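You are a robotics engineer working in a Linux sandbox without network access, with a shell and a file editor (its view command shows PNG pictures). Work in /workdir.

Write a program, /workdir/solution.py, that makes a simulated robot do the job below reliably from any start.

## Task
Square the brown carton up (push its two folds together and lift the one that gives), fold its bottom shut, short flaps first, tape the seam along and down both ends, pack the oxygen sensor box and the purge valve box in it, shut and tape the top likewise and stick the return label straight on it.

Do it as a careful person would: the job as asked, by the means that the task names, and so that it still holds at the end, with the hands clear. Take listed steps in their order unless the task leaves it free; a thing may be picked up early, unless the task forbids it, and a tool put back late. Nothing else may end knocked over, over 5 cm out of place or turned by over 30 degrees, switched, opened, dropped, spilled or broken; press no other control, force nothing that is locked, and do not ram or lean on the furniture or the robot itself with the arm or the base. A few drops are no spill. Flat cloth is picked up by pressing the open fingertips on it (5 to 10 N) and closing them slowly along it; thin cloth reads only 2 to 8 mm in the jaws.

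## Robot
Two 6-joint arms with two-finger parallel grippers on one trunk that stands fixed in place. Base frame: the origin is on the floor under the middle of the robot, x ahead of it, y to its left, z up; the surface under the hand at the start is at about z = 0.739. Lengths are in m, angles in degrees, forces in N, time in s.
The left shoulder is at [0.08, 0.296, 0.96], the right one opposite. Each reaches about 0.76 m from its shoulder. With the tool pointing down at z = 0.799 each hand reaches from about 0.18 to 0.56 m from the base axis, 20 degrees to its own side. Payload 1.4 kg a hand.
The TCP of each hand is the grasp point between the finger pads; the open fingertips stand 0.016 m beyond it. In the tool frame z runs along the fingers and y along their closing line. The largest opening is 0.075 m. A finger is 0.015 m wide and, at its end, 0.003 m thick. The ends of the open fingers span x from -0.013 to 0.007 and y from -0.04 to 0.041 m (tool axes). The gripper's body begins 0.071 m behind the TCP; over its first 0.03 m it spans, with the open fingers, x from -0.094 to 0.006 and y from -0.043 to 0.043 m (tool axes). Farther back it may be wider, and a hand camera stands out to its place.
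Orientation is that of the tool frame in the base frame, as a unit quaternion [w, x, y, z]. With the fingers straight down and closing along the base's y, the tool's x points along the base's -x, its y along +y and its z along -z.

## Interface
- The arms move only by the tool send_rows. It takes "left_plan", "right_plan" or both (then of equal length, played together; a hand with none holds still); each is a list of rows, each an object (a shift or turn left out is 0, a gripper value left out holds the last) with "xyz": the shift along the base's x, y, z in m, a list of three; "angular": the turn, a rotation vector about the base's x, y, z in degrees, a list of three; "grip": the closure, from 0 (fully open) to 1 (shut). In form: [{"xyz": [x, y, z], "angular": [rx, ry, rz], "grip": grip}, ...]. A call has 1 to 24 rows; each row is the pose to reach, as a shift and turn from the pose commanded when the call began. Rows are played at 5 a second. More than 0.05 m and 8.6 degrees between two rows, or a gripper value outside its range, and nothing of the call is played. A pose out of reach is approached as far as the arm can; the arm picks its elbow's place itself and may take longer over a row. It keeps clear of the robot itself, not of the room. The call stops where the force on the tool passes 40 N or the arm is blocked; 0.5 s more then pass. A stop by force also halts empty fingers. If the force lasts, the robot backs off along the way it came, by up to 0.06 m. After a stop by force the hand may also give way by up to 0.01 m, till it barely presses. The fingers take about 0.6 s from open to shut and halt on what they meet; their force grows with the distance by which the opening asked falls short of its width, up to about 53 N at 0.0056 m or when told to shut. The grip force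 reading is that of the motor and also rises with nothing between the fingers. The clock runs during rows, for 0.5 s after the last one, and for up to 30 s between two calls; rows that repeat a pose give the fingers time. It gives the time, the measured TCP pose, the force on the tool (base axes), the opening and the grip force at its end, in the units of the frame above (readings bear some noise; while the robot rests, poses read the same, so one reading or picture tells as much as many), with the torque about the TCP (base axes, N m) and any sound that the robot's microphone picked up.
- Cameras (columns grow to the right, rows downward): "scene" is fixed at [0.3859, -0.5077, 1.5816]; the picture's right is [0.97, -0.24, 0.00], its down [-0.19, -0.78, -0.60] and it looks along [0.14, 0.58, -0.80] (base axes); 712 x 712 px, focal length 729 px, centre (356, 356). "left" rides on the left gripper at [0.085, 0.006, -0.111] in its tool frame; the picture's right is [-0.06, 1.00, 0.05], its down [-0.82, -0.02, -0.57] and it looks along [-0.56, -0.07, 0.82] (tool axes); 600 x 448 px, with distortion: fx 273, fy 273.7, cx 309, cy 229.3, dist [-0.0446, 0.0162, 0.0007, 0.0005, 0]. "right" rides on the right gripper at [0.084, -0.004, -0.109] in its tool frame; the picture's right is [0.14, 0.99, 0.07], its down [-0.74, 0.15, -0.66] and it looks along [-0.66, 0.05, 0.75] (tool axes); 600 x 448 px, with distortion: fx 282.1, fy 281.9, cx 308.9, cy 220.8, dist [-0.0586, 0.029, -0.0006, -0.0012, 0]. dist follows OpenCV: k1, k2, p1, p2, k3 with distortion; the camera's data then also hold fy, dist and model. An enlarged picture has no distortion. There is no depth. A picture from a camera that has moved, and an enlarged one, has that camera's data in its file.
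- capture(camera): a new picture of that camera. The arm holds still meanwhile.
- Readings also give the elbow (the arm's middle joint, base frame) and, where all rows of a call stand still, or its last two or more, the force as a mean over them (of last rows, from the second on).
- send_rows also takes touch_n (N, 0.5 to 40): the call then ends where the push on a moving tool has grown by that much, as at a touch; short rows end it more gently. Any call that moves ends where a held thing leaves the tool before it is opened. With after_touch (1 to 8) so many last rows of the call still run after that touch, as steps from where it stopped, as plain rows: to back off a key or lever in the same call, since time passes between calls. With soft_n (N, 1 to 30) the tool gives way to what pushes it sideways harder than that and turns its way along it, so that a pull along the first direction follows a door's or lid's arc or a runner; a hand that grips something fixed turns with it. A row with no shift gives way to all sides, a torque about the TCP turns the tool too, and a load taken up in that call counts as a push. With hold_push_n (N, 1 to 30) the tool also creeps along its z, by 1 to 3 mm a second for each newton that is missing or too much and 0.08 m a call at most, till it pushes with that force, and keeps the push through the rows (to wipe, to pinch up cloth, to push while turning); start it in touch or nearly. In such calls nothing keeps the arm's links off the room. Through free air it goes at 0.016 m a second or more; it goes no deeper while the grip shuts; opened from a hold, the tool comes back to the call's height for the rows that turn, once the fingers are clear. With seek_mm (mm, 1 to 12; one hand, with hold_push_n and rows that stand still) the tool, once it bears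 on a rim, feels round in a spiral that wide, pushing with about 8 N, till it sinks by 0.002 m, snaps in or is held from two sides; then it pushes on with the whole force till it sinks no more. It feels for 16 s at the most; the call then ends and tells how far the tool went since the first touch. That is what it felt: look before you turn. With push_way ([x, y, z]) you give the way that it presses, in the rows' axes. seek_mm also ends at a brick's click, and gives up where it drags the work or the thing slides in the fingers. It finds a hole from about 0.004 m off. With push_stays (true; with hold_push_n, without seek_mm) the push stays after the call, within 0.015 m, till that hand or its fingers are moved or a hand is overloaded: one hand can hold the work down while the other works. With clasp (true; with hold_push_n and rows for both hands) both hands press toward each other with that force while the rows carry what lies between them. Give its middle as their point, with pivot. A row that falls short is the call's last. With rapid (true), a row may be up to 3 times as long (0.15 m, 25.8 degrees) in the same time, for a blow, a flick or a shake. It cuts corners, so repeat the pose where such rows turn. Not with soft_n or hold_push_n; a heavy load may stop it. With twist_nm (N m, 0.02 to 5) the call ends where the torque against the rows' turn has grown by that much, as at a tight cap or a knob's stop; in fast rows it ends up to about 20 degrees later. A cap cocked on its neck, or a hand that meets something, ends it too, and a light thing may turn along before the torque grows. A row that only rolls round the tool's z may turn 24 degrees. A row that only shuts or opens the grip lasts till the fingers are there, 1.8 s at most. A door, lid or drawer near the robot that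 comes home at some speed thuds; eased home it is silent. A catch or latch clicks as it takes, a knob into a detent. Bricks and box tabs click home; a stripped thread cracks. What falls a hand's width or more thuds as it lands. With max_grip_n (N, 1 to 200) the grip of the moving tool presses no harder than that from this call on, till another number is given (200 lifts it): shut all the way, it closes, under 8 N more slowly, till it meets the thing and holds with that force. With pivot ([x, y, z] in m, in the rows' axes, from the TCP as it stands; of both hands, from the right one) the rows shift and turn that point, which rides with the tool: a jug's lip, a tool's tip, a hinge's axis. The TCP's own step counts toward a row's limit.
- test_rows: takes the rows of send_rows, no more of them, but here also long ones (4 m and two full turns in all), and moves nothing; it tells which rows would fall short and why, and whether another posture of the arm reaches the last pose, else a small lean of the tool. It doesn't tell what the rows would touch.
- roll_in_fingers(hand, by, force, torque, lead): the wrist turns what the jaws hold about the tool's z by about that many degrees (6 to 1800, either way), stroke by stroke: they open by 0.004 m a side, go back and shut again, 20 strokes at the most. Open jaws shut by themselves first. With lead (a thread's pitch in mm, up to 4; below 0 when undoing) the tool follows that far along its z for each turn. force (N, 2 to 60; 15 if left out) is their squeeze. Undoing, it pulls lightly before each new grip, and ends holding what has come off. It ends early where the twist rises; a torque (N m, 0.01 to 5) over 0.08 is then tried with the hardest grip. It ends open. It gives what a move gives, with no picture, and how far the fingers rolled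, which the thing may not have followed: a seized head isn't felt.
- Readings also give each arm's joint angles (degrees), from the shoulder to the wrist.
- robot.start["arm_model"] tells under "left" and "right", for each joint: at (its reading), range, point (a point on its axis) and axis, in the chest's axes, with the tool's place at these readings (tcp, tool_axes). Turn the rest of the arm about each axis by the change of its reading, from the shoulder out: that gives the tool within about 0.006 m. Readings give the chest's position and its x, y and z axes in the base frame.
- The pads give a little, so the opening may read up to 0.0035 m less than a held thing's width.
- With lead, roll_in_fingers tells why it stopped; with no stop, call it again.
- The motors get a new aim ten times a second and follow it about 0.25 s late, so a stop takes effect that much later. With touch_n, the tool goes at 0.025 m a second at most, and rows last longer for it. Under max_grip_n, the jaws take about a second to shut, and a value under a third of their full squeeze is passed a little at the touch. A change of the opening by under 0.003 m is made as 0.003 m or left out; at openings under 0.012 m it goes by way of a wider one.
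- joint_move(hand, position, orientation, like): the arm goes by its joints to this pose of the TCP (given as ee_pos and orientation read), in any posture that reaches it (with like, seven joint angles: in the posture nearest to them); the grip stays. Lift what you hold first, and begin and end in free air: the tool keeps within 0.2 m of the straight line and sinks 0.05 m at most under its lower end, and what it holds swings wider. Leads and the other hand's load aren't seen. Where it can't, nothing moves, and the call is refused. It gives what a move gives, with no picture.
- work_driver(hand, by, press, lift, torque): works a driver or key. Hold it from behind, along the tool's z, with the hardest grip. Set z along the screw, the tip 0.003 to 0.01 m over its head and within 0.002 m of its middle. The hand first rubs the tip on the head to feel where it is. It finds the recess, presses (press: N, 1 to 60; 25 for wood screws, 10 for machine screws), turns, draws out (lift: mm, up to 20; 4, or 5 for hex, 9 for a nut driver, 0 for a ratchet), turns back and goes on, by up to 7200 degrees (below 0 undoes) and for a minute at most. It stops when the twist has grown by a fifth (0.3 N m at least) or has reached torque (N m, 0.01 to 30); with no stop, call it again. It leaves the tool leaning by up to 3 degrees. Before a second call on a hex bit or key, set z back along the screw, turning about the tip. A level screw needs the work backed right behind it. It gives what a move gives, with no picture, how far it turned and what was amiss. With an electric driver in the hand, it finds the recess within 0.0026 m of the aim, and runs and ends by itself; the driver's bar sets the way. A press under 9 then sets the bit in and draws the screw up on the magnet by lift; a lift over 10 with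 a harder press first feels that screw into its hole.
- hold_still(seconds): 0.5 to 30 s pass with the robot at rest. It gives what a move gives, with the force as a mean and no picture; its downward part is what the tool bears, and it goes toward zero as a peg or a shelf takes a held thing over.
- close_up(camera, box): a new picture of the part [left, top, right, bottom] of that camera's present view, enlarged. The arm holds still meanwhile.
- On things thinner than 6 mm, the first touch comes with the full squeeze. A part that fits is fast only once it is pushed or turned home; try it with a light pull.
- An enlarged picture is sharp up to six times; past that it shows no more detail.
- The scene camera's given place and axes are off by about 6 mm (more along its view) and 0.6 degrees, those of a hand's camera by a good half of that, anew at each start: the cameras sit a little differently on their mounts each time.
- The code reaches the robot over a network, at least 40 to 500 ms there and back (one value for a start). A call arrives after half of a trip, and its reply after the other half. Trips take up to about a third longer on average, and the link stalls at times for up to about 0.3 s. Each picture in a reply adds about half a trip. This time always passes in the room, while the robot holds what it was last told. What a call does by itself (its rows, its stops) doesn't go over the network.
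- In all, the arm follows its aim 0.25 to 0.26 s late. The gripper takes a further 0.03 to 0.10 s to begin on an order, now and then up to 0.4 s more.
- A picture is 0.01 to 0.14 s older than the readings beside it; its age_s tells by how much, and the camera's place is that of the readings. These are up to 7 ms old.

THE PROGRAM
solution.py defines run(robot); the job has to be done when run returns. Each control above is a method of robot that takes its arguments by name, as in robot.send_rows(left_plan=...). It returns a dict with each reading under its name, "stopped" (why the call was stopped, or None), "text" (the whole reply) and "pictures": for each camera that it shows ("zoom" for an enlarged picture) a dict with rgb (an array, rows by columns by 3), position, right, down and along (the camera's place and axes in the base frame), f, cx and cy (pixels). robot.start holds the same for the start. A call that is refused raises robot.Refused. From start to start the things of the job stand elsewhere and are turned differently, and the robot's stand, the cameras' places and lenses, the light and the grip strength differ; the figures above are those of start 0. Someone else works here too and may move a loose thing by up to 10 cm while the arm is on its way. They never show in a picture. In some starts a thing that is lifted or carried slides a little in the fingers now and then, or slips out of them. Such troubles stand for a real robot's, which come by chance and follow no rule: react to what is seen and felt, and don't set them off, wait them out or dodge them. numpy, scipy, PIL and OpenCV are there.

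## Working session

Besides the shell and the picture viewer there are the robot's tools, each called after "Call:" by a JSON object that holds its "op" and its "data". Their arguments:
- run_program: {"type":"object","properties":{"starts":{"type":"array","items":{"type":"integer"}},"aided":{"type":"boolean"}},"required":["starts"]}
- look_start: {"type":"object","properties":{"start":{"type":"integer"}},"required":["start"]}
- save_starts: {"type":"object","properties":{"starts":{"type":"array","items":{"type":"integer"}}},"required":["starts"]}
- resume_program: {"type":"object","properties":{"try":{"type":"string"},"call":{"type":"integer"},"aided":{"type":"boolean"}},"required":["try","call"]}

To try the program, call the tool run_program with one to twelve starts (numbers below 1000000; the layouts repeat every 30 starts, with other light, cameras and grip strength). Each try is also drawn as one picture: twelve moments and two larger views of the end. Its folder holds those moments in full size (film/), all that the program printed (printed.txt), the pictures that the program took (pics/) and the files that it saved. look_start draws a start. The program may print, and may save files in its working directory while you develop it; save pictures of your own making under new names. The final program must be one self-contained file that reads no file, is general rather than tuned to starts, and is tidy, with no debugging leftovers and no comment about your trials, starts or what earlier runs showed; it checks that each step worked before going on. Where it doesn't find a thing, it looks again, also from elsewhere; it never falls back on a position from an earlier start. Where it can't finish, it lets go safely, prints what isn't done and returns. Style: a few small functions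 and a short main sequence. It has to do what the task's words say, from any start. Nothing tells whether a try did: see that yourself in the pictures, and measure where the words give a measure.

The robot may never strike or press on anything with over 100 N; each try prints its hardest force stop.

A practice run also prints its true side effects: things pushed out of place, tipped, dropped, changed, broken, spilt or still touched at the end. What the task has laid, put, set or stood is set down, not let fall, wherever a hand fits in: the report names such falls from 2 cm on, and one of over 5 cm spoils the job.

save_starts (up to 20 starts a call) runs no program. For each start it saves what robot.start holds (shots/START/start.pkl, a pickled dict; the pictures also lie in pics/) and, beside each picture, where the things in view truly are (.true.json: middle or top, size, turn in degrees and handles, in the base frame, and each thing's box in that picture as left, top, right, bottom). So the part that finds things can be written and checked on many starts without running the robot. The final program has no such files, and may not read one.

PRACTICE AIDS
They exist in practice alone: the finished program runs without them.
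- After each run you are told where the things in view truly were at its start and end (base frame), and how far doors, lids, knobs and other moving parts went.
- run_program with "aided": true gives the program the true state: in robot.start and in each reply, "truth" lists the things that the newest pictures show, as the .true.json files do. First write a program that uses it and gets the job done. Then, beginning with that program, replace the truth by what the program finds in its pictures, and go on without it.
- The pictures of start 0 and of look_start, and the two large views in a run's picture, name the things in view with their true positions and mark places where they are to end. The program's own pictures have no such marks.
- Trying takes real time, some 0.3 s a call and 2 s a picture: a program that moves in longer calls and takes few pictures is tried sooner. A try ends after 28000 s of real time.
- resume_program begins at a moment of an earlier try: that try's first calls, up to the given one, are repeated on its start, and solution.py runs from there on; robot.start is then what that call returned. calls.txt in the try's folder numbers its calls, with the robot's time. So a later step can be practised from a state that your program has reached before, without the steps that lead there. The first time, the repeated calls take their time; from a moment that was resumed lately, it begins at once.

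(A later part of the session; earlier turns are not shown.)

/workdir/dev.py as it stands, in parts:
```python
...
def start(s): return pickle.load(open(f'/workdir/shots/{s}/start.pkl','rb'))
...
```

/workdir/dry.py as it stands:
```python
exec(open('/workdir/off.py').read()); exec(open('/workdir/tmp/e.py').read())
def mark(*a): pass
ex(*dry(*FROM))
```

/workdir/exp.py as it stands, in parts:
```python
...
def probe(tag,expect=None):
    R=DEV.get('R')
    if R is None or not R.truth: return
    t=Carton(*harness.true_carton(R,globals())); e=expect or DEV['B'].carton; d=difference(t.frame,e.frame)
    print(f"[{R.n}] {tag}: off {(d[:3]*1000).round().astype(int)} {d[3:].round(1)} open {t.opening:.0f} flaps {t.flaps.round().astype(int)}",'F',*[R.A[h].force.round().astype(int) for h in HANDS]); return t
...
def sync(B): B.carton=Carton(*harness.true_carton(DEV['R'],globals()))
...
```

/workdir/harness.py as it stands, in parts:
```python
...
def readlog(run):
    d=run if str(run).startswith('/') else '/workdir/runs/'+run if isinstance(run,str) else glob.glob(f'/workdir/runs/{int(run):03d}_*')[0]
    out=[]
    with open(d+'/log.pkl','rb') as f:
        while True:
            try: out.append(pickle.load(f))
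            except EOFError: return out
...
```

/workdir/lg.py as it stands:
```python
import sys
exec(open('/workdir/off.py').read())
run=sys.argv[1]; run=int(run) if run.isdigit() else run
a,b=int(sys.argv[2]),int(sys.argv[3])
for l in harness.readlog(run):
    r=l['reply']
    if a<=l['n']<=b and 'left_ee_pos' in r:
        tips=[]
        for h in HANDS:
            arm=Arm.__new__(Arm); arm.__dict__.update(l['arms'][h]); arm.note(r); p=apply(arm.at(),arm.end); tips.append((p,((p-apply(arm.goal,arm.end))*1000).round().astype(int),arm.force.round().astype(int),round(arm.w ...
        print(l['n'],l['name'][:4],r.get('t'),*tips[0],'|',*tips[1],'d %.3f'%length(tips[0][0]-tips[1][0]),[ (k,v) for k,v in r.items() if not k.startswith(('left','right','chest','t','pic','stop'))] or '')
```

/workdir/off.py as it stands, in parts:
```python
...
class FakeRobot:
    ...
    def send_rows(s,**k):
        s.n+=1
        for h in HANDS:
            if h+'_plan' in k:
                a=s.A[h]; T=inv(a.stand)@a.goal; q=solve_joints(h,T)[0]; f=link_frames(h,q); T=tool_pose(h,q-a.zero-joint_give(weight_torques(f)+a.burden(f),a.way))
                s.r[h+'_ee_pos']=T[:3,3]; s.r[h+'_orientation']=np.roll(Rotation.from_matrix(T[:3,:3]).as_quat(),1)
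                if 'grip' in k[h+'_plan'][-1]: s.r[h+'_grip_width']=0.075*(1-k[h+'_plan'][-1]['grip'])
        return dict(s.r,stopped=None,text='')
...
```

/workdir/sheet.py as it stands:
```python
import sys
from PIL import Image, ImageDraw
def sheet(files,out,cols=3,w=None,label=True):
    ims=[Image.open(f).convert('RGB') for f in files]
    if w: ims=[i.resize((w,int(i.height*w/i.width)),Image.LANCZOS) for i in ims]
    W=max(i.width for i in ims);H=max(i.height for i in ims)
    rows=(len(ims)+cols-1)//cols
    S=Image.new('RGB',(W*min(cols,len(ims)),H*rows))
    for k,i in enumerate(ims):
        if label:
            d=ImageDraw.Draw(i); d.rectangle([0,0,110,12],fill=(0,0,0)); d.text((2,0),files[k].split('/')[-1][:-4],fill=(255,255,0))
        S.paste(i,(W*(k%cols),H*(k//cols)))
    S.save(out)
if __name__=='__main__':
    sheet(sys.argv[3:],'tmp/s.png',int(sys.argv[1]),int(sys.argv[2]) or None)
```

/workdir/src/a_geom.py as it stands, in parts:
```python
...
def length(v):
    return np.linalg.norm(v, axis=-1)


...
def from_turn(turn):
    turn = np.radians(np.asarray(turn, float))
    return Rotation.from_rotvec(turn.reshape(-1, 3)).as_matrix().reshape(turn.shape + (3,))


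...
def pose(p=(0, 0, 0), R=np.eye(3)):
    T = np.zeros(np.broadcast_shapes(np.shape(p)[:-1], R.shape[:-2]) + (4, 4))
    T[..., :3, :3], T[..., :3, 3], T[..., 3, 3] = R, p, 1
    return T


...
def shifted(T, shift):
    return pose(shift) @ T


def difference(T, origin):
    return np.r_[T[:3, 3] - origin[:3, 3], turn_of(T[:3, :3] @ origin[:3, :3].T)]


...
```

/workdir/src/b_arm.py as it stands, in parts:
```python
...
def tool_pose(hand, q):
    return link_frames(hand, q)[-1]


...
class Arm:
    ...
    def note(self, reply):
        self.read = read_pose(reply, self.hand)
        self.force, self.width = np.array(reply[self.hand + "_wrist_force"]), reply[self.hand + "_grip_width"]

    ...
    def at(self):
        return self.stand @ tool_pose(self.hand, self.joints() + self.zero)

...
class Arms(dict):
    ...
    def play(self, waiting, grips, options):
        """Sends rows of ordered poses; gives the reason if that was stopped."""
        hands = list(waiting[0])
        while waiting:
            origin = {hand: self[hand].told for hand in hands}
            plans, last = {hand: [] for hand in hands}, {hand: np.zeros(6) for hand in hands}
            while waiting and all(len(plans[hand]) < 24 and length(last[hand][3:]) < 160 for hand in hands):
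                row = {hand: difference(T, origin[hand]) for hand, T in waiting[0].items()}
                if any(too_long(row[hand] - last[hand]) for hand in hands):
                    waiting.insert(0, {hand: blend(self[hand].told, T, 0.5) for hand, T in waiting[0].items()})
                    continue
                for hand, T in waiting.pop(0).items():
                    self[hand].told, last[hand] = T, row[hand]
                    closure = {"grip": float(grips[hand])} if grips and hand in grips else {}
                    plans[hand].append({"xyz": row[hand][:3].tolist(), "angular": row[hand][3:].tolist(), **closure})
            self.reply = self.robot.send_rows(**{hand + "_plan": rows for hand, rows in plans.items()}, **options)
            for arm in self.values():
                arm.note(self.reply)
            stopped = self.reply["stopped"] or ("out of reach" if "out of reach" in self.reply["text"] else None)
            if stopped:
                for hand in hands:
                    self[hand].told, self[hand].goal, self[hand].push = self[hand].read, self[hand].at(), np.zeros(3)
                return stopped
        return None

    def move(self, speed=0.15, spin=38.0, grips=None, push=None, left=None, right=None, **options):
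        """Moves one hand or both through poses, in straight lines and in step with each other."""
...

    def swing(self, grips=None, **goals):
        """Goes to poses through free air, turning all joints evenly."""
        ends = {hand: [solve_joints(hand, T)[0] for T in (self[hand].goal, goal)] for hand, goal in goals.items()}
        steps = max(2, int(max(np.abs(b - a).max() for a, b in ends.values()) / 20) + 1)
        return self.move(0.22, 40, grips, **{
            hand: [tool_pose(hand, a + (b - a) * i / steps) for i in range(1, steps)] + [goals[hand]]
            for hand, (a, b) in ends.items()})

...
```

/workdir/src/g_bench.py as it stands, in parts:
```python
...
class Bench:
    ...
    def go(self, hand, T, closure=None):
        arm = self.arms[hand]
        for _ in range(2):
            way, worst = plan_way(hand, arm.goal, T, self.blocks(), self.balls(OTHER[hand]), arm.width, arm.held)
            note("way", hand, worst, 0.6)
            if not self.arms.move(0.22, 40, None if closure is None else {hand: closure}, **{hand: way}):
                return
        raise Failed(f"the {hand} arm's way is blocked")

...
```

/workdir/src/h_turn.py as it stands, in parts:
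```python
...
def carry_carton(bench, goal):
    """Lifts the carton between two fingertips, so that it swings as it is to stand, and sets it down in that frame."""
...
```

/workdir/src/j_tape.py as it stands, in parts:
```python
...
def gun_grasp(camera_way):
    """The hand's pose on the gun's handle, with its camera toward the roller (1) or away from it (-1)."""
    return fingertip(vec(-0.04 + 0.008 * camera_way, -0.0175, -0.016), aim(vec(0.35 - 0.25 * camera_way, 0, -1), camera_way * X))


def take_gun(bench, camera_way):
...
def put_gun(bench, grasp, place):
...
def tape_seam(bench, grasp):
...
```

```bash
cd /workdir && python3 lg.py 61 222 254; python3 - <<'E'
import harness
for l in harness.readlog(61):
    if l['n'] in (225,226): print(l['n'],l['args'],l['reply']['text'][:600])
E
```

```text
222 send 339.9 [0.433 0.002 0.925] [ 0  1 -1] [ 0  1 12] 0.0 | [0.35  0.001 0.866] [ 0 -2  2] [-2  3 -2] 0.022 d 0.101 [('heard', 'rip')]
224 hold 341.2 [0.433 0.002 0.925] [ 0  1 -1] [ 0  0 12] 0.0 | [0.35  0.001 0.866] [ 0 -2  2] [-2  4 -2] 0.022 d 0.102 
226 send 344.9 [ 0.454 -0.018  0.949] [ 21 -19  23] [ 1 -1  2] 0.0 | [ 0.375 -0.024  0.881] [ 25 -22  18] [0 2 0] 0.0 d 0.104 
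227 send 347.6 [ 0.454 -0.018  0.949] [ 21 -19  23] [ 0 -1  1] 0.0 | [0.336 0.034 0.993] [11  4 20] [ 0  1 -2] 0.0 d 0.136 
228 send 348.6 [ 0.467 -0.039  0.976] [ 34 -40  50] [ 3 -1 -1] 0.0 | [0.336 0.034 0.993] [11  4 20] [ 1  0 -2] 0.0 d 0.151 
229 send 349.7 [ 0.47  -0.042  1.063] [ 37 -43  77] [-7  4 -3] 0.0 | [0.336 0.034 0.993] [11  4 20] [ 0  0 -2] 0.0 d 0.169 
230 send 353.6 [0.347 0.351 1.1  ] [ 38 -39  76] [ 2 -1  3] 0.0 | [0.335 0.034 0.993] [10  4 20] [ 0  0 -1] 0.0 d 0.335 
231 send 359.5 [0.347 0.351 1.1  ] [ 38 -39  76] [1 0 1] 0.0 | [ 0.524 -0.289  0.916] [-33  84 102] [-2  1 -1] 0.0 d 0.689 
232 send 363.8 [0.347 0.351 1.1  ] [ 38 -39  76] [2 0 2] 0.0 | [ 0.589 -0.397  0.835] [ 32 -25  20] [0 0 1] 0.0 d 0.830 
233 send 365.4 [0.347 0.351 1.1  ] [ 38 -39  76] [2 0 2] 0.0 | [ 0.589 -0.397  0.784] [ 33 -25  20] [ 0 -1  1] 0.0 d 0.848 
234 send 366.3 [0.347 0.351 1.1  ] [ 38 -39  76] [2 0 1] 0.0 | [ 0.466 -0.53   0.742] [ 14 -14  -7] [1 0 1] 0.0 d 0.959 
235 send 367.6 [0.347 0.351 1.1  ] [ 38 -39  76] [ 1 -1  1] 0.0 | [ 0.466 -0.53   0.739] [ 14 -14  -9] [-3  2  1] 0.053 d 0.960 
236 send 369.0 [0.347 0.351 1.1  ] [ 38 -39  76] [2 1 2] 0.0 | [ 0.468 -0.534  0.822] [ 16 -17  -6] [-1  1 -3] 0.053 d 0.936 
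239 hold 370.6 [0.347 0.351 1.1  ] [ 38 -39  76] [1 0 2] 0.0 | [ 0.468 -0.533  0.822] [ 16 -17  -6] [-1  0  1] 0.053 d 0.935 
240 send 376.2 [ 0.333 -0.068  0.934] [ 35 -39  76] [ 2 -1  1] 0.0 | [ 0.468 -0.533  0.822] [ 16 -17  -6] [-1  0 -1] 0.053 d 0.497 
241 send 382.2 [ 0.333 -0.068  0.934] [ 35 -39  76] [1 1 1] 0.0 | [ 0.587 -0.402  0.95 ] [ 110 -143   91] [-3  2 -2] 0.0 d 0.420 
242 send 384.7 [ 0.333 -0.068  0.934] [ 35 -39  76] [0 0 2] 0.0 | [ 0.518 -0.297  0.868] [ 41 -38   8] [-1  0  0] 0.0 d 0.302 
243 send 388.1 [ 0.333 -0.068  0.934] [ 35 -39  76] [0 0 1] 0.0 | [ 0.477 -0.255  0.856] [ 0  4 -4] [-2  0  1] 0.0 d 0.249 
244 send 389.3 [ 0.346 -0.084  0.935] [ 35 -39  77] [0 2 1] 0.0 | [ 0.464 -0.239  0.855] [ 0  4 -5] [ 6 -5 -1] 0.0 d 0.212 
245 send 390.2 [ 0.365 -0.093  0.962] [ 55 -48 103] [-2  2  1] 0.0 | [ 0.447 -0.22   0.862] [-18  23   2] [0 0 0] 0.0 d 0.181 
247 send 392.7 [ 0.366 -0.087  1.026] [ 55 -42  83] [ 0 -1 -3] 0.0 | [ 0.446 -0.218  0.941] [-19  25  -2] [ 5 -4 -1] 0.0 d 0.175 
249 send 396.0 [ 0.481 -0.029  1.021] [ 25 -54  78] [-4  1  0] 0.0 | [ 0.45  -0.2    0.947] [-7 25  4] [ 0 -1  0] 0.0 d 0.189 
250 send 397.9 [ 0.483 -0.03   0.962] [ 27 -55  78] [-4  0  2] 0.0 | [ 0.455 -0.197  0.923] [-2 29 40] [-3  0  8] 0.0 d 0.173 
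251 send 398.8 [ 0.493 -0.015  0.962] [ 37 -40  79] [2 0 0] 0.0 | [ 0.458 -0.206  0.923] [ 2 20 40] [-1  2 10] 0.0 d 0.198 
252 send 400.0 [0.494 0.016 0.957] [ 38 -39  73] [ 2 -1 -2] 0.0 | [ 0.47  -0.246  0.917] [14 10 33] [ 4 -1  6] 0.0 d 0.266 
254 hold 401.4 [0.494 0.016 0.957] [ 38 -39  73] [ 2 -1 -2] 0.0 | [ 0.47  -0.246  0.917] [14 10 33] [1 0 8] 0.0 d 0.266 
225 {'camera': 'scene'} taken
226 {'right_plan': [{'xyz': [0.007980469415116431, -0.008325990608438014, 0.012255775195489038], 'angular': [3.961195719959471, 1.5480367624924802, 0.38918886604382286]}, {'xyz': [0.011542947858159402, -0.013983980068432066, 0.017343475463450053], 'angular': [6.713376400314061, 2.823313569886476, 0.7597234334421669]}, {'xyz': [0.015115621885823438, -0.019528122729881955, 0.022614535568967753], 'angular': [9.533694404861754, 4.102714913785689, 1.1485771366692705]}, {'xyz': [0.018695869364306117, -0.02496577774467247, 0.028079452351428502], 'angular': [12.415232434521046, 5.383753611219623, 1.5586328001028622]}, {'xyz': [0.02228047221808227, -0.030307079696051793, 0.033745790192350134], 'angular': [15.350131915583079, 6.664201328995849, 1.9927278506719688]}, {'xyz': [0.025865458512416062, -0.03556465745164758, 0.03961728973118195], 'angular': [18.329592708901476, 7.942203033924189, 2.4535627200996606]}, {'xyz': [0.029445969077995127, -0.04075322845097041, 0.045692967354785674], 'angular': [21.343897479917352, 9.21640610386304, 2.9435870070647745]}, {'xyz': [0.03301616885261538, -0.04588907252944228, 0.05196625255353715], 'angular': [24.38246871169435, 10.486101163537636, 3.464862482893724]}, {'xyz': [0.03656922435537574, -0.05098939978888723, 0.05842422027880234], 'angular': [27.433967082535684, 11.751369552400384, 4.018903725811439]}]} t: 344.9
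left_ee_pos: [0.4532, -0.0144, 0.9694]
left_orientation: [0.201, 0.24, 0.901, -0.301]
left_wrist_force: [0.7, -1.2, 1.7]
left_wrist_torque: [-0.06, -0.02, 0.0]
left_grip_width: 0.0
left_grasp_force: 40.7
left_joint angles: [29.5, 31.2, 0.0, 74.8, 39.5, 63.3, 8.0]
left_elbow: [0.197, 0.2229, 1.186]
right_ee_pos: [0.3561, 0.0055, 1.0556]
right_orientation: [0.68, -0.348, 0.646, 0.011]
right_wrist_force: [0.2, 2.0, 0.5]
right_wrist_torque: [0.03, -0.05, -0.03]
right_grip_width: 0.0
right_grasp_force: 38.3
right_joint angles: [59.4, -8.4, 0.0, 137.4, -34.0, 120.0, -24.9]
right_elbow: [0.0
```

View /workdir/runs/061_start0/film.png

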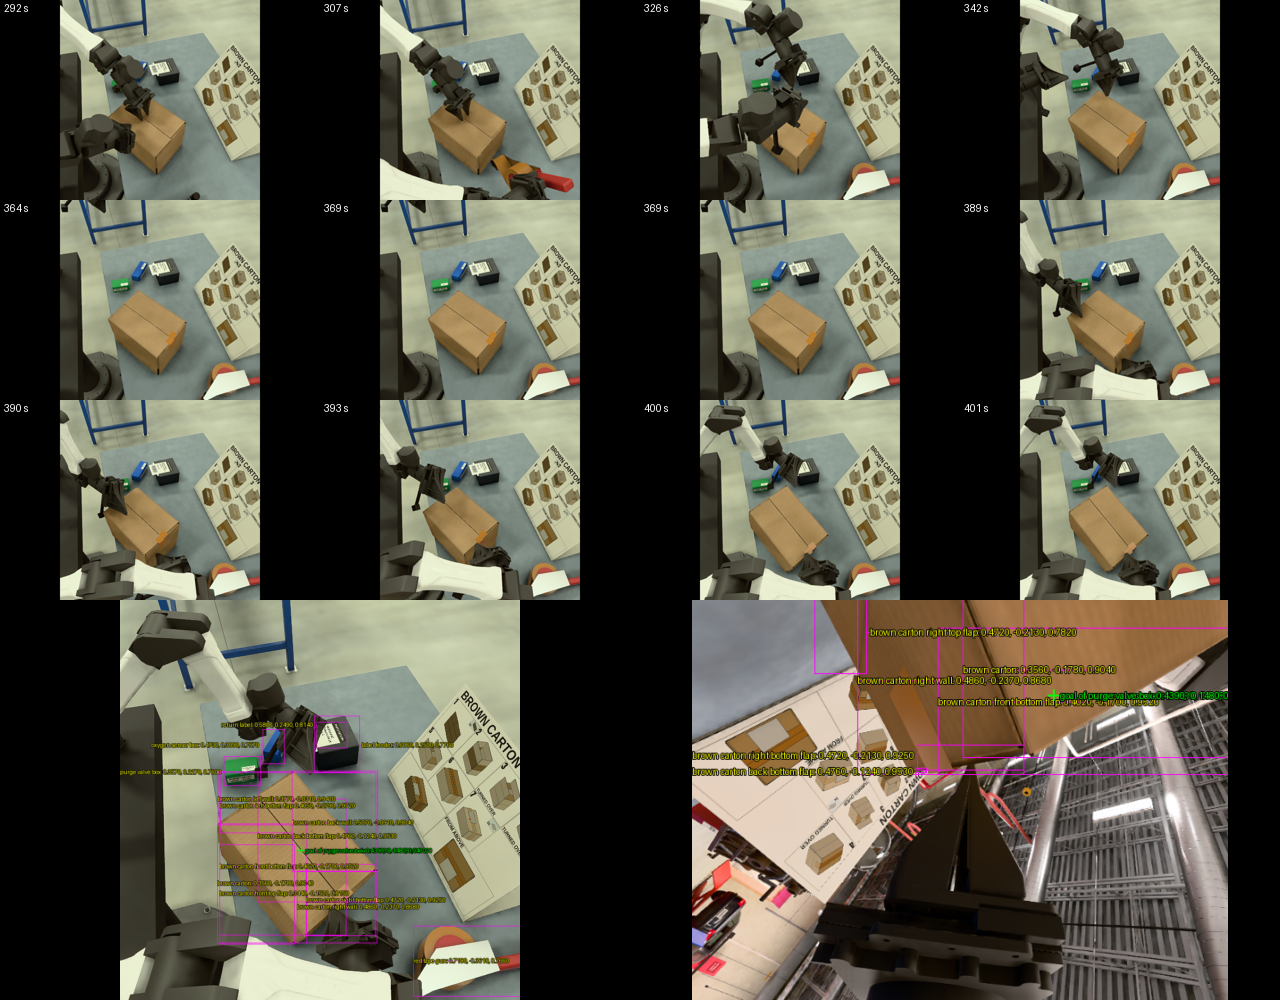

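```bash
cd /workdir && sed -n 200,228p runs/061_start0/calls.txt | cut -c1-220; echo; sed -n 200,226p runs/060_start0/calls.txt | cut -c1-220; ls runs/061_start0/film runs/061_start0/pics; python3 sheet.py 2 600 $(ls runs/061_start0/film/* | head -4)
```

```text
200 296.5 s send_rows
201 298.2 s send_rows
202 300.0 s send_rows
203 301.4 s send_rows
204 307.3 s send_rows
205 309.1 s send_rows
206 310.2 s send_rows
207 311.3 s send_rows
208 313.1 s send_rows
209 314.2 s send_rows
210 316.7 s send_rows
211 317.9 s send_rows
212 319.9 s send_rows
213 321.7 s send_rows
214 323.1 s send_rows
215 325.6 s send_rows
216 326.8 s send_rows
217 328.1 s send_rows
218 332.6 s send_rows
219 333.7 s send_rows
220 338.0 s send_rows
221 339.1 s send_rows
222 340.8 s send_rows
223 340.9 s capture
224 342.1 s hold_still
225 342.3 s capture
226 344.9 s send_rows
227 347.6 s send_rows
228 348.6 s send_rows

200 296.5 s send_rows
201 298.2 s send_rows
202 300.0 s send_rows
203 301.4 s send_rows
204 307.3 s send_rows
205 309.1 s send_rows
206 310.2 s send_rows
207 311.3 s send_rows
208 313.1 s send_rows
209 314.2 s send_rows
210 316.7 s send_rows
211 318.0 s send_rows
212 320.0 s send_rows
213 321.6 s send_rows
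214 322.5 s send_rows
215 325.0 s send_rows
216 326.0 s send_rows
217 327.3 s send_rows
218 331.8 s send_rows
219 332.8 s send_rows
220 337.1 s send_rows
221 338.2 s send_rows
222 339.9 s send_rows
223 340.0 s capture
224 341.2 s hold_still
225 342.7 s send_rows
226 344.0 s send_rows
runs/061_start0/film:
00_292s.png
01_307s.png
02_326s.png
03_342s.png
04_364s.png
05_369s.png
06_369s.png
07_389s.png
08_390s.png
09_393s.png
10_400s.png
11_401s.png

runs/061_start0/pics:
267_scene.json
267_scene.png
280_scene.json
280_scene.png
281_scene.json
281_scene.png
290_scene.json
290_scene.png
292_scene.json
292_scene.png
297_scene.json
297_scene.png
```

View /workdir/tmp/s.png

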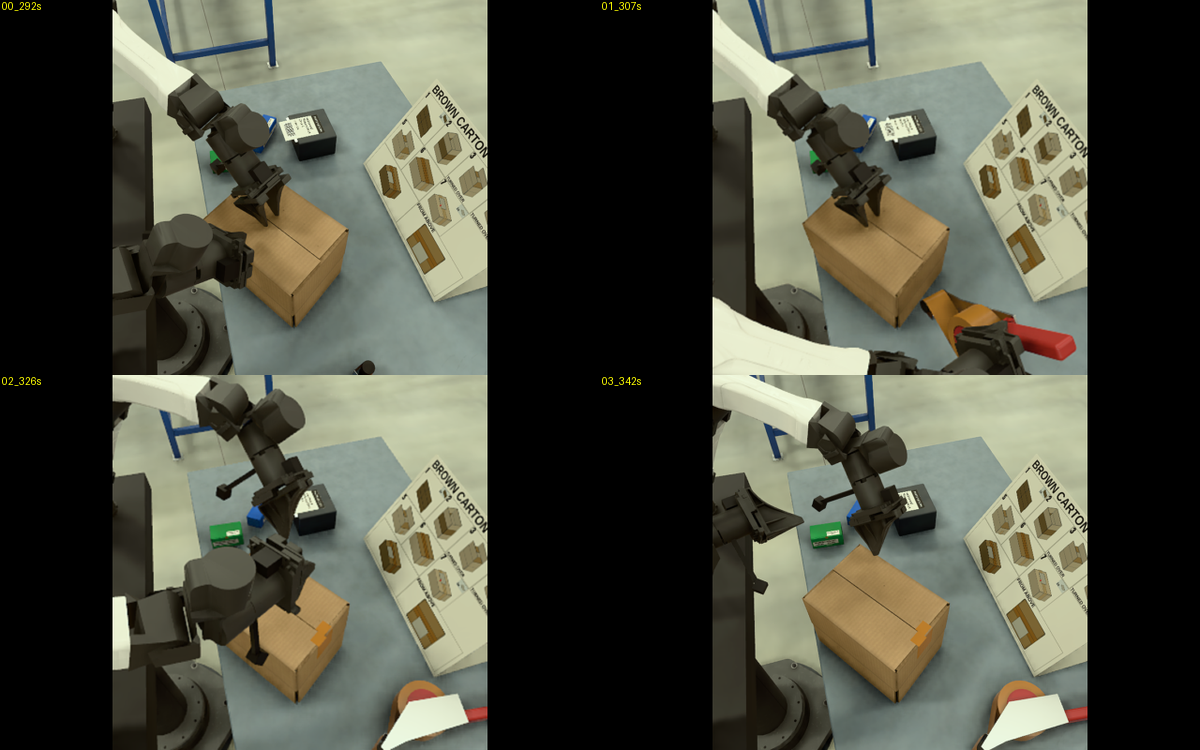

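```bash
cd /workdir && cp tmp/e.py tmp/e_flip.py && cat > tmp/e.py <<'E'
def ex(R,A,B):
    print('start',R.start['t'],R.start['right_grip_width'],R.start['right_grasp_force'])
    for l in harness.readlog(60):
        if 209<=l['n']<=222 and l['name']=='send_rows':
            r=R.send_rows(**l['args']); o=l['reply']
            print(l['n'],r['t'],o['t'],r['right_grip_width'],o['right_grip_width'],r['right_grasp_force'],o['right_grasp_force'],np.subtract(r['right_ee_pos'],o['right_ee_pos']),r.get('heard'),r['right_wrist_torque'])
            if r['stopped']: break
FROM=('060_start0',208)
E
```

```text
(no output)
```

Call:
{"op": "resume_program", "data": {"try": "060_start0", "call": 208, "aided": true}}

```text
start 0: the program ran to its end; ended at 334 s after 15 calls; force stops 0; side effects: none; picture: runs/062_start0/film.png
truly, at the start (base frame, m): brown carton middle [0.465, -0.003, 0.741], turned -92.0 degrees; oxygen sensor box middle [0.473, 0.309, 0.757], turned 55.0 degrees; brown carton inside top [0.42, -0.001, 0.827], turned -92.0 degrees; purge valve box middle [0.351, 0.18, 0.76], turned -25.0 degrees; return label middle [0.58, 0.249, 0.814], turned -88.0 degrees; brown carton front bottom flap middle [0.371, 0.001, 0.741], turned to 0.0 degrees (shut 90.0, open 0.0); brown carton left bottom flap middle [0.376, 0.036, 0.748], turned to 0.0 degrees (shut 90.0, open 0.0); brown carton back bottom flap middle [0.364, -0.168, 0.751], turned to 0.0 degrees (shut 90.0, open 0.0); brown carton right bottom flap middle [0.366, -0.204, 0.744], turned to -0.0 degrees (shut 90.0, open 0.0); brown carton left wall middle [0.466, 0.033, 0.748], turned to 2.0 degrees (shut 90.0, open 0.0); brown carton back wall middle [0.458, -0.172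, 0.751], turned to 178.0 degrees (shut 90.0, open 0.0); brown carton right wall middle [0.456, -0.208, 0.744], turned to 2.0 degrees (shut 90.0, open 0.0); brown carton left top flap middle [0.556, 0.029, 0.748], turned to 0.0 degrees (shut 90.0, open 0.0); brown carton front top flap middle [0.558, -0.006, 0.741], turned to 0.0 degrees (shut 90.0, open 0.0); brown carton back top flap middle [0.551, -0.176, 0.751], turned to 0.0 degrees (shut 90.0, open 0.0); label feeder middle [0.606, 0.25, 0.776], turned -88.0 degrees
truly, at the end (base frame, m): brown carton middle [0.37, -0.176, 0.875], turned -53.0 degrees; oxygen sensor box middle [0.473, 0.309, 0.757], turned 55.0 degrees; brown carton inside top [0.44, -0.123, 0.92], turned -53.0 degrees; purge valve box middle [0.357, 0.227, 0.76], turned -2.0 degrees; return label middle [0.58, 0.249, 0.814], turned -88.0 degrees; brown carton back bottom flap middle [0.479, -0.089, 0.952], turned to 53.3 degrees (shut 90.0, open 0.0); brown carton left bottom flap middle [0.392, -0.059, 0.923], turned to 88.4 degrees (shut 90.0, open 0.0); brown carton front bottom flap middle [0.398, -0.155, 0.952], turned to 53.4 degrees (shut 90.0, open 0.0); brown carton back wall middle [0.507, -0.068, 0.875], turned to 88.9 degrees (shut 90.0, open 0.0); brown carton left wall middle [0.365, -0.025, 0.875], turned to 91.1 degrees (shut 90.0, open 0.0); brown carton right bottom flap middle [0.485, -0.185, 0.922], turned to 90.7 degrees (shut 90.0, open 0.0); brown carton front top flap middle [0.371, -0.176, 0.782], turned to 0.4 degrees (shut 90.0, open 0.0); brown carton back top flap middle [0.506, -0.068, 0.782], turned to 0.7 degrees (shut 90.0, open 0.0); brown carton right wall middle [0.512, -0.219, 0.875], turned to 91.1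 degrees (shut 90.0, open 0.0); brown carton right top flap middle [0.512, -0.219, 0.786], turned to 0.0 degrees (shut 90.0, open 0.0); label feeder middle [0.606, 0.25, 0.776], turned -88.0 degrees
truly, parts that move: brown carton front bottom flap turns from 90 (shut) to 0 (open) degrees: 0 at the start, 0 to 90 on the way, 53.4 at the end; brown carton left bottom flap turns from 90 (shut) to 0 (open) degrees: 0 at the start, 0 to 90 on the way, 88.4 at the end; brown carton back bottom flap turns from 90 (shut) to 0 (open) degrees: 0 at the start, 0 to 90.3 on the way, 53.3 at the end; brown carton right bottom flap turns from 90 (shut) to 0 (open) degrees: -0 at the start, -0 to 90.7 on the way, 90.7 at the end; brown carton left wall turns from 90 (shut) to 0 (open) degrees: 2 at the start, 2 to 92.1 on the way, 91.1 at the end; brown carton back wall turns from 90 (shut) to 0 (open) degrees: 178 at the start, 87.9 to 178 on the way, 88.9 at the end; brown carton right wall turns from 90 (shut) to 0 (open) degrees: 2 at the start, 2 to 92.1 on the way, 91.1 at the end; brown carton left top flap turns from 90 (shut) to 0 (open) degrees: 0 at the start, 0 to 0 on the way, 0 at the end
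start 310.7 0.0 39.2
209 312.2 314.2 0.0 0.0219 39.1 53.3 [-0.114 -0.105 -0.105] None [0.01, 0.06, 0.03]
210 314.6 316.7 0.0 0.0219 39.2 52.9 [-0.111 -0.115 -0.097] None [0.01, 0.06, 0.05]
211 315.7 318.0 0.0 0.0219 39.5 53.0 [-0.11  -0.117 -0.137] None [0.01, -0.02, 0.04]
212 317.8 320.0 0.0 0.0219 39.5 52.9 [-0.113 -0.113 -0.147] None [0.02, -0.01, 0.04]
213 319.2 321.6 0.0 0.0219 39.6 53.5 [-0.113 -0.113 -0.146] None [0.04, -0.02, 0.06]
214 320.6 322.5 0.0 0.0219 39.4 53.2 [-0.113 -0.113 -0.146] None [0.01, -0.02, 0.05]
215 323.1 325.0 0.0 0.0219 39.3 53.1 [-0.113 -0.113 -0.146] None [0.02, -0.01, 0.04]
216 324.2 326.0 0.0 0.0219 39.5 52.8 [-0.113 -0.113 -0.146] None [0.02, -0.02, -0.03]
217 325.5 327.3 0.0 0.0219 39.6 53.0 [-0.113 -0.113 -0.146] None [0.05, -0.01, 0.05]
[219] right hand out of reach, approached as far as the arm can row 16 (row 16: joint 6 at its end (1 is at the shoulder); short by 0.011 m and 1.0 degrees)
218 329.3 331.8 0.0 0.0219 39.7 53.3 [-0.093 -0.146 -0.153] None [0.03, 0.02, 0.03]
219 330.5 332.8 0.0 0.0219 40.0 52.8 [-0.086 -0.144 -0.103] None [0.04, 0.04, 0.03]
[221] right hand out of reach, approached as far as the arm can row 1 (row 1: joint 6 at its end (1 is at the shoulder); short by 0.01 m and 2.0 degrees)
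220 331.4 337.1 0.0 0.0219 39.9 53.0 [-0.006 -0.255 -0.036] None [0.05, 0.02, 0.01]
[222] right hand out of reach, approached as far as the arm can row 2 (row 2: joint 6 at its end (1 is at the shoulder); short by 0.006 m and 3.0 degrees)
221 332.4 338.2 0.0 0.0219 38.9 52.9 [ 0.005 -0.271 -0.036] None [0.07, 0.01, 0.02]
222 334.1 339.9 0.0 0.0219 38.9 53.3 [ 0.005 -0.274 -0.038] None [0.01, 0.03, 0.04]
```

```bash
cd /workdir && sed -n 198,210p runs/062_start0/calls.txt | cut -c1-220; ls runs/062_start0/film; python3 sheet.py 2 600 $(ls runs/062_start0/film/* | head -4); grep -l "left the\|leaves\|STOPPED" runs/*/printed.txt; grep -h STOPPED runs/*/printed.txt | sed 's/\[[0-9]*\]//' | cut -c1-120 | sort | uniq -c
```

```text
198 292.7 s hold_still
199 292.9 s capture
200 296.5 s send_rows
201 298.2 s send_rows
202 300.0 s send_rows
203 301.9 s send_rows
204 304.8 s send_rows
205 306.6 s send_rows
206 307.7 s send_rows
207 308.9 s send_rows
208 310.7 s send_rows
209 310.9 s capture
210 312.2 s send_rows
00_292s.png
01_292s.png
02_308s.png
03_308s.png
04_308s.png
05_311s.png
06_311s.png
07_329s.png
08_329s.png
09_329s.png
10_334s.png
11_334s.png
runs/005_start0/printed.txt
runs/008_start12/printed.txt
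runs/045_start0/printed.txt
runs/046_start0/printed.txt
runs/056_start0/printed.txt
      1  STOPPED stopped in row 1 (left hand): the arm was blocked (forearm on something outside); the commanded pose is now the
      1  STOPPED stopped in row 10 (right hand): the force on the tool changed by as much as was asked; the commanded pose now l
      1  STOPPED stopped in row 19 (left hand): the held thing left the tool; the commanded pose is now the measured one
      1  STOPPED stopped in row 3 (left hand): the force on the tool passed its limit at 40 N (the readings are from after the s
      1  STOPPED stopped in row 8 (left hand): the force on the tool changed by as much as was asked; the commanded pose now lie
      1  STOPPED stopped in row 9 (left hand): the held thing left the tool; the commanded pose is now the measured one
```

View /workdir/tmp/s.png

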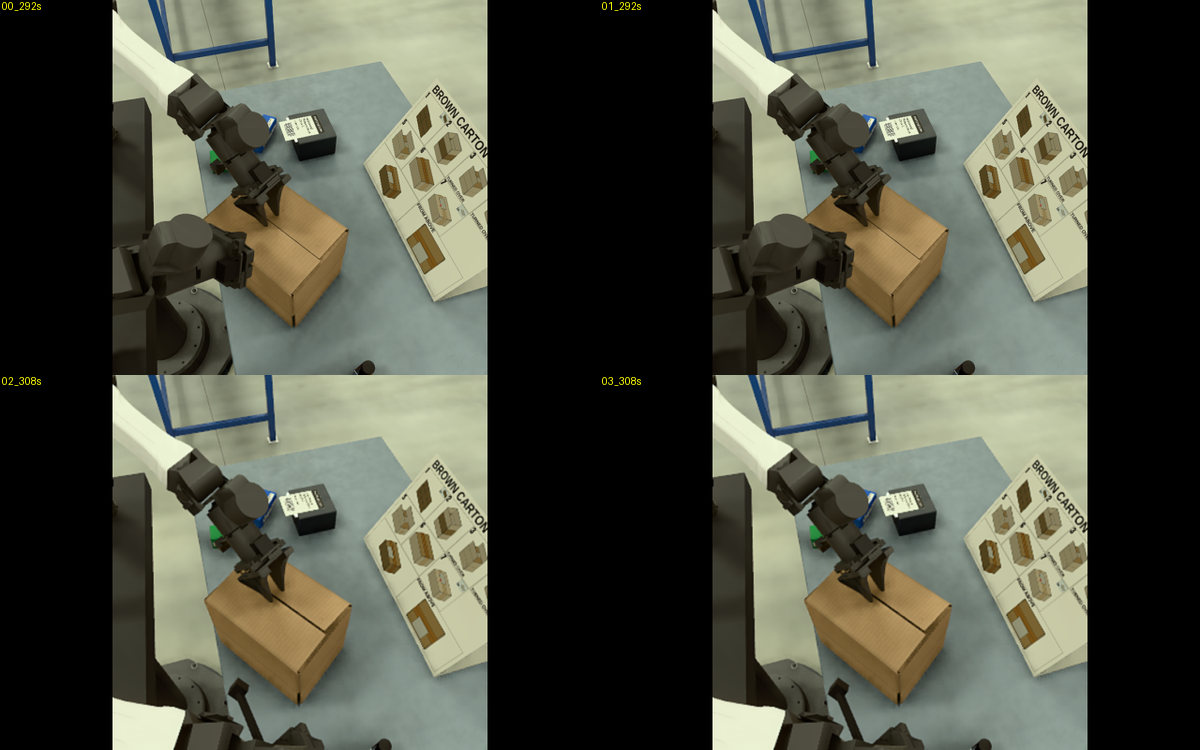

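```bash
cd /workdir && python3 - <<'E'
s=open('src/b_arm.py').read()
old=s[s.index("            for arm in self.values():\n                arm.note(self.reply)"):s.index("        return None\n\n    def move")]
new='''            before = {hand: arm.read for hand, arm in self.items()}
            for arm in self.values():
                arm.note(self.reply)
            stopped = self.reply["stopped"] or ("out of reach" if "out of reach" in self.reply["text"] else None)
            if stopped:
                for hand in HANDS if self.reply["stopped"] else hands:
                    arm = self[hand]
                    arm.told, arm.push = arm.read if hand in hands else before[hand], np.zeros(3)
                    arm.goal = arm.at()
                return stopped
'''
s=s.replace(old,new)
s=s.replace('''    def swing(self''','''    def settle(self, hand):
        """In free air: takes out the offset that a stop may have left between the orders and the arm."""
        arm = self[hand]
        miss = difference(arm.at(), arm.goal)
        if length(miss[:3]) > 0.005 or length(miss[3:]) > 2:
            arm.told = pose(arm.told[:3, 3] + miss[:3], from_turn(miss[3:]) @ arm.told[:3, :3])
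            note("settle", hand, 1000 * length(miss[:3]))
            self.move(**{hand: [arm.goal] * 2})

    def swing(self''')
open('src/b_arm.py','w').write(s)
s=open('src/g_bench.py').read()
s=s.replace('''**{hand: way}):
                return
''','''**{hand: way}):
                return self.arms.settle(hand)
''')
open('src/g_bench.py','w').write(s)
E
sed 's/224/222/' tmp/e_flip.py > tmp/e.py; sed -i "s/    F,U,Q,rep=taping/    if A['right'].width<0.01: return print('no gun')\n    F,U,Q,rep=taping/" tmp/e.py; python3 dry.py
```

```text
  way left 0.00
  way right 0.00
  clasp left 0.05
  clasp right 0.26
  way left 0.00
  way right 0.00
```

Call:
{"op": "resume_program", "data": {"try": "060_start0", "call": 222, "aided": true}}

```text
start 0: the program ran to its end; ended at 334 s after 1 calls; force stops 0; side effects: none; picture: runs/063_start0/film.png
truly, at the start (base frame, m): brown carton middle [0.465, -0.003, 0.741], turned -92.0 degrees; oxygen sensor box middle [0.473, 0.309, 0.757], turned 55.0 degrees; brown carton inside top [0.42, -0.001, 0.827], turned -92.0 degrees; purge valve box middle [0.351, 0.18, 0.76], turned -25.0 degrees; return label middle [0.58, 0.249, 0.814], turned -88.0 degrees; brown carton front bottom flap middle [0.371, 0.001, 0.741], turned to 0.0 degrees (shut 90.0, open 0.0); brown carton left bottom flap middle [0.376, 0.036, 0.748], turned to 0.0 degrees (shut 90.0, open 0.0); brown carton back bottom flap middle [0.364, -0.168, 0.751], turned to 0.0 degrees (shut 90.0, open 0.0); brown carton right bottom flap middle [0.366, -0.204, 0.744], turned to -0.0 degrees (shut 90.0, open 0.0); brown carton left wall middle [0.466, 0.033, 0.748], turned to 2.0 degrees (shut 90.0, open 0.0); brown carton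 back wall middle [0.458, -0.172, 0.751], turned to 178.0 degrees (shut 90.0, open 0.0); brown carton right wall middle [0.456, -0.208, 0.744], turned to 2.0 degrees (shut 90.0, open 0.0); brown carton left top flap middle [0.556, 0.029, 0.748], turned to 0.0 degrees (shut 90.0, open 0.0); brown carton front top flap middle [0.558, -0.006, 0.741], turned to 0.0 degrees (shut 90.0, open 0.0); brown carton back top flap middle [0.551, -0.176, 0.751], turned to 0.0 degrees (shut 90.0, open 0.0); label feeder middle [0.606, 0.25, 0.776], turned -88.0 degrees
truly, at the end (base frame, m): brown carton middle [0.371, -0.176, 0.875], turned -53.0 degrees; oxygen sensor box middle [0.473, 0.309, 0.757], turned 55.0 degrees; purge valve box middle [0.357, 0.227, 0.76], turned -2.0 degrees; return label middle [0.58, 0.249, 0.814], turned -88.0 degrees; brown carton back bottom flap middle [0.48, -0.089, 0.952], turned to 53.3 degrees (shut 90.0, open 0.0); brown carton left bottom flap middle [0.393, -0.059, 0.923], turned to 88.4 degrees (shut 90.0, open 0.0); brown carton front bottom flap middle [0.399, -0.155, 0.952], turned to 53.4 degrees (shut 90.0, open 0.0); brown carton back wall middle [0.507, -0.068, 0.875], turned to 88.9 degrees (shut 90.0, open 0.0); brown carton left wall middle [0.366, -0.025, 0.875], turned to 91.1 degrees (shut 90.0, open 0.0); brown carton right bottom flap middle [0.486, -0.185, 0.922], turned to 90.7 degrees (shut 90.0, open 0.0); brown carton front top flap middle [0.372, -0.176, 0.782], turned to 0.4 degrees (shut 90.0, open 0.0); brown carton back top flap middle [0.507, -0.069, 0.782], turned to 0.7 degrees (shut 90.0, open 0.0); brown carton right wall middle [0.513, -0.219, 0.875], turned to 91.1 degrees (shut 90.0, open 0.0); brown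 carton right top flap middle [0.513, -0.219, 0.786], turned to 0.0 degrees (shut 90.0, open 0.0); label feeder middle [0.606, 0.25, 0.776], turned -88.0 degrees; leaflet middle [0.837, -0.071, 0.872], turned -88.0 degrees
truly, parts that move: brown carton front bottom flap turns from 90 (shut) to 0 (open) degrees: 0 at the start, 0 to 81 on the way, 53.4 at the end; brown carton left bottom flap turns from 90 (shut) to 0 (open) degrees: 0 at the start, 0 to 89.5 on the way, 88.4 at the end; brown carton back bottom flap turns from 90 (shut) to 0 (open) degrees: 0 at the start, 0 to 80.6 on the way, 53.3 at the end; brown carton right bottom flap turns from 90 (shut) to 0 (open) degrees: -0 at the start, -0 to 90.7 on the way, 90.7 at the end; brown carton left wall turns from 90 (shut) to 0 (open) degrees: 2 at the start, 2 to 92.1 on the way, 91.1 at the end; brown carton back wall turns from 90 (shut) to 0 (open) degrees: 178 at the start, 87.9 to 178 on the way, 88.9 at the end; brown carton right wall turns from 90 (shut) to 0 (open) degrees: 2 at the start, 2 to 92.1 on the way, 91.1 at the end; brown carton left top flap turns from 90 (shut) to 0 (open) degrees: 0 at the start, 0 to 0 on the way, 0 at the end
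no gun
```

```bash
cd /workdir && cat > tmp/e.py <<'E'
def ex(R,A,B):
    real='R' in DEV; B.gun=R.mem['gun']; B.things['gun']=(B.gun,vec(0.154, 0.063, 0.029))
    if real:
        def hook(name,r):
            if r.get('stopped') and 'left the' in r['stopped']: R.capture(camera='scene'); print(R.fresh.get('red tape gun')); raise SystemExit
        R.hook=hook
    tape_seam(B,take_gun(B,1))
    A.move(left=A['left'].goal); A.move(left=shifted(A['left'].goal,0.06*Z))
    B.go('left',tool_pose('left',vec(20,-10,100,70,0,0)))
    put_gun(B,gun_grasp(1),B.gun)
    if real: probe('parked'); sync(B); mark(R,'parked'); R.hook=None
    carry_carton(B,pose((0.47,-0.1,0.8),rot(Z,-90)@rot(X,180)))
    if real: mark(R,'laid')
FROM=('059_start0',198)
E
python3 dry.py
```

```text
  way right 0.00
gun width 0.0
  way right 0.00
  beside [ -0.084   0.065   4.628 -37.935 -36.706] left 0.06
  way left 0.00
  way left 0.00
  way right 0.00
  clasp left 0.05
  clasp right 0.24
  way left 0.00
  way right 0.02
```

Call:
{"op": "resume_program", "data": {"try": "059_start0", "call": 198, "aided": true}}

```text
start 0: the program ran to its end; ended at 395 s after 52 calls; force stops 0; side effects: none; picture: runs/064_start0/film.png
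truly, at the start (base frame, m): brown carton middle [0.465, -0.003, 0.741], turned -92.0 degrees; oxygen sensor box middle [0.473, 0.309, 0.757], turned 55.0 degrees; brown carton inside top [0.42, -0.001, 0.827], turned -92.0 degrees; purge valve box middle [0.351, 0.18, 0.76], turned -25.0 degrees; return label middle [0.58, 0.249, 0.814], turned -88.0 degrees; brown carton front bottom flap middle [0.371, 0.001, 0.741], turned to 0.0 degrees (shut 90.0, open 0.0); brown carton left bottom flap middle [0.376, 0.036, 0.748], turned to 0.0 degrees (shut 90.0, open 0.0); brown carton back bottom flap middle [0.364, -0.168, 0.751], turned to 0.0 degrees (shut 90.0, open 0.0); brown carton right bottom flap middle [0.366, -0.204, 0.744], turned to -0.0 degrees (shut 90.0, open 0.0); brown carton left wall middle [0.466, 0.033, 0.748], turned to 2.0 degrees (shut 90.0, open 0.0); brown carton back wall middle [0.458, -0.172, 0.751], turned to 178.0 degrees (shut 90.0, open 0.0); brown carton right wall middle [0.456, -0.208, 0.744], turned to 2.0 degrees (shut 90.0, open 0.0); brown carton left top flap middle [0.556, 0.029, 0.748], turned to 0.0 degrees (shut 90.0, open 0.0); brown carton front top flap middle [0.558, -0.006, 0.741], turned to 0.0 degrees (shut 90.0, open 0.0); brown carton back top flap middle [0.551, -0.176, 0.751], turned to 0.0 degrees (shut 90.0, open 0.0); label feeder middle [0.606, 0.25, 0.776], turned -88.0 degrees
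truly, at the end (base frame, m): brown carton middle [0.466, -0.108, 0.914], turned -90.0 degrees; oxygen sensor box middle [0.473, 0.309, 0.757], turned 55.0 degrees; purge valve box middle [0.357, 0.227, 0.76], turned -2.0 degrees; return label middle [0.58, 0.249, 0.814], turned -88.0 degrees; brown carton left wall middle [0.467, 0.017, 0.828], turned to 92.1 degrees (shut 90.0, open 0.0); brown carton right wall middle [0.465, -0.227, 0.827], turned to 92.1 degrees (shut 90.0, open 0.0); brown carton right top flap middle [0.375, -0.226, 0.828], turned to 0.0 degrees (shut 90.0, open 0.0); brown carton left bottom flap middle [0.513, -0.026, 0.826], turned to 90.0 degrees (shut 90.0, open 0.0); brown carton right bottom flap middle [0.512, -0.184, 0.829], turned to 90.0 degrees (shut 90.0, open 0.0); brown carton front bottom flap middle [0.517, -0.108, 0.871], turned to 90.0 degrees (shut 90.0, open 0.0); brown carton front top flap middle [0.372, -0.108, 0.914], turned to 0.5 degrees (shut 90.0, open 0.0); brown carton back bottom flap middle [0.516, -0.102, 0.784], turned to 90.2 degrees (shut 90.0, open 0.0); brown carton back wall middle [0.466, -0.102, 0.741], turned to 87.9 degrees (shut 90.0, open 0.0); brown carton back top flap middle [0.372, -0.101, 0.741], turned to 1.0 degrees (shut 90.0, open 0.0); label feeder middle [0.606, 0.25, 0.776], turned -88.0 degrees; leaflet middle [0.837, -0.071, 0.872], turned -88.0 degrees
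truly, parts that move: brown carton front bottom flap turns from 90 (shut) to 0 (open) degrees: 0 at the start, 0 to 90.1 on the way, 90 at the end; brown carton left bottom flap turns from 90 (shut) to 0 (open) degrees: 0 at the start, 0 to 90 on the way, 90 at the end; brown carton back bottom flap turns from 90 (shut) to 0 (open) degrees: 0 at the start, 0 to 90.3 on the way, 90.2 at the end; brown carton right bottom flap turns from 90 (shut) to 0 (open) degrees: -0 at the start, -0 to 90.7 on the way, 90 at the end; brown carton left wall turns from 90 (shut) to 0 (open) degrees: 2 at the start, 2 to 92.1 on the way, 92.1 at the end; brown carton back wall turns from 90 (shut) to 0 (open) degrees: 178 at the start, 87.9 to 178 on the way, 87.9 at the end; brown carton right wall turns from 90 (shut) to 0 (open) degrees: 2 at the start, 2 to 92.1 on the way, 92.1 at the end; brown carton left top flap turns from 90 (shut) to 0 (open) degrees: 0 at the start, 0 to 2.8 on the way, 2.8 at the end
gun width 0.0219
206 [141   2 -55] [ 3  2 -3] 
207 [141   3 -55] [ 7  1 -3] 
208 [141   2  -5] [ 5  0 -6] rip
209 [139   3  -2] [ 2  1 -3] 
210 [108   1  16] [ 2  1 -5] 
211 [107  -3  12] [1 0 3] rip
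212 [62  1 11] [1 2 2] riprip
  beside [ -0.084   0.065   4.628 -37.935 -36.706] left 0.06
218 [-110    1   12] [ 2 -3 -1] ripriprip
219 [-111    0   12] [ 1 -3 -7] 
220 [-137    0  -11] [ 0  1 -2] 
221 [-134   -1  -10] [-5  0 -2] rip
222 [-134   -1  -57] [-3  0 -2] rip
223 [-141    3  -55] [-6  1 -3] snap
224 [-148  -31   19] [  3  -5 -11] 
[234] parked: off [ 4 -2  0] [ 0.  -0.1  1.9] open 92 flaps [90 91 90 90  0  0 -1  3] F [2 0 2] [ 4 -3 -1]
MARK parked 236
[242] clasped: off [-2 -1  0] [-0.   0.  -1.3] open 92 flaps [90 91 90 90  0  0 -1  3] F [-7  9  2] [ 4 -7 -1]
[244] lifted: off [-9 -1 -2] [ 0.8  5.8 -3.1] open 92 flaps [90 90 90 90  0  0  1  3] F [-4  4 -2] [ 6 -7 -1]
[249] carried: off [-6  4 -2] [0.1 0.1 0.7] open 92 flaps [90 90 90 90  0  0  1  3] F [ 2 -2 -2] [-4  3  1]
MARK laid 250
```

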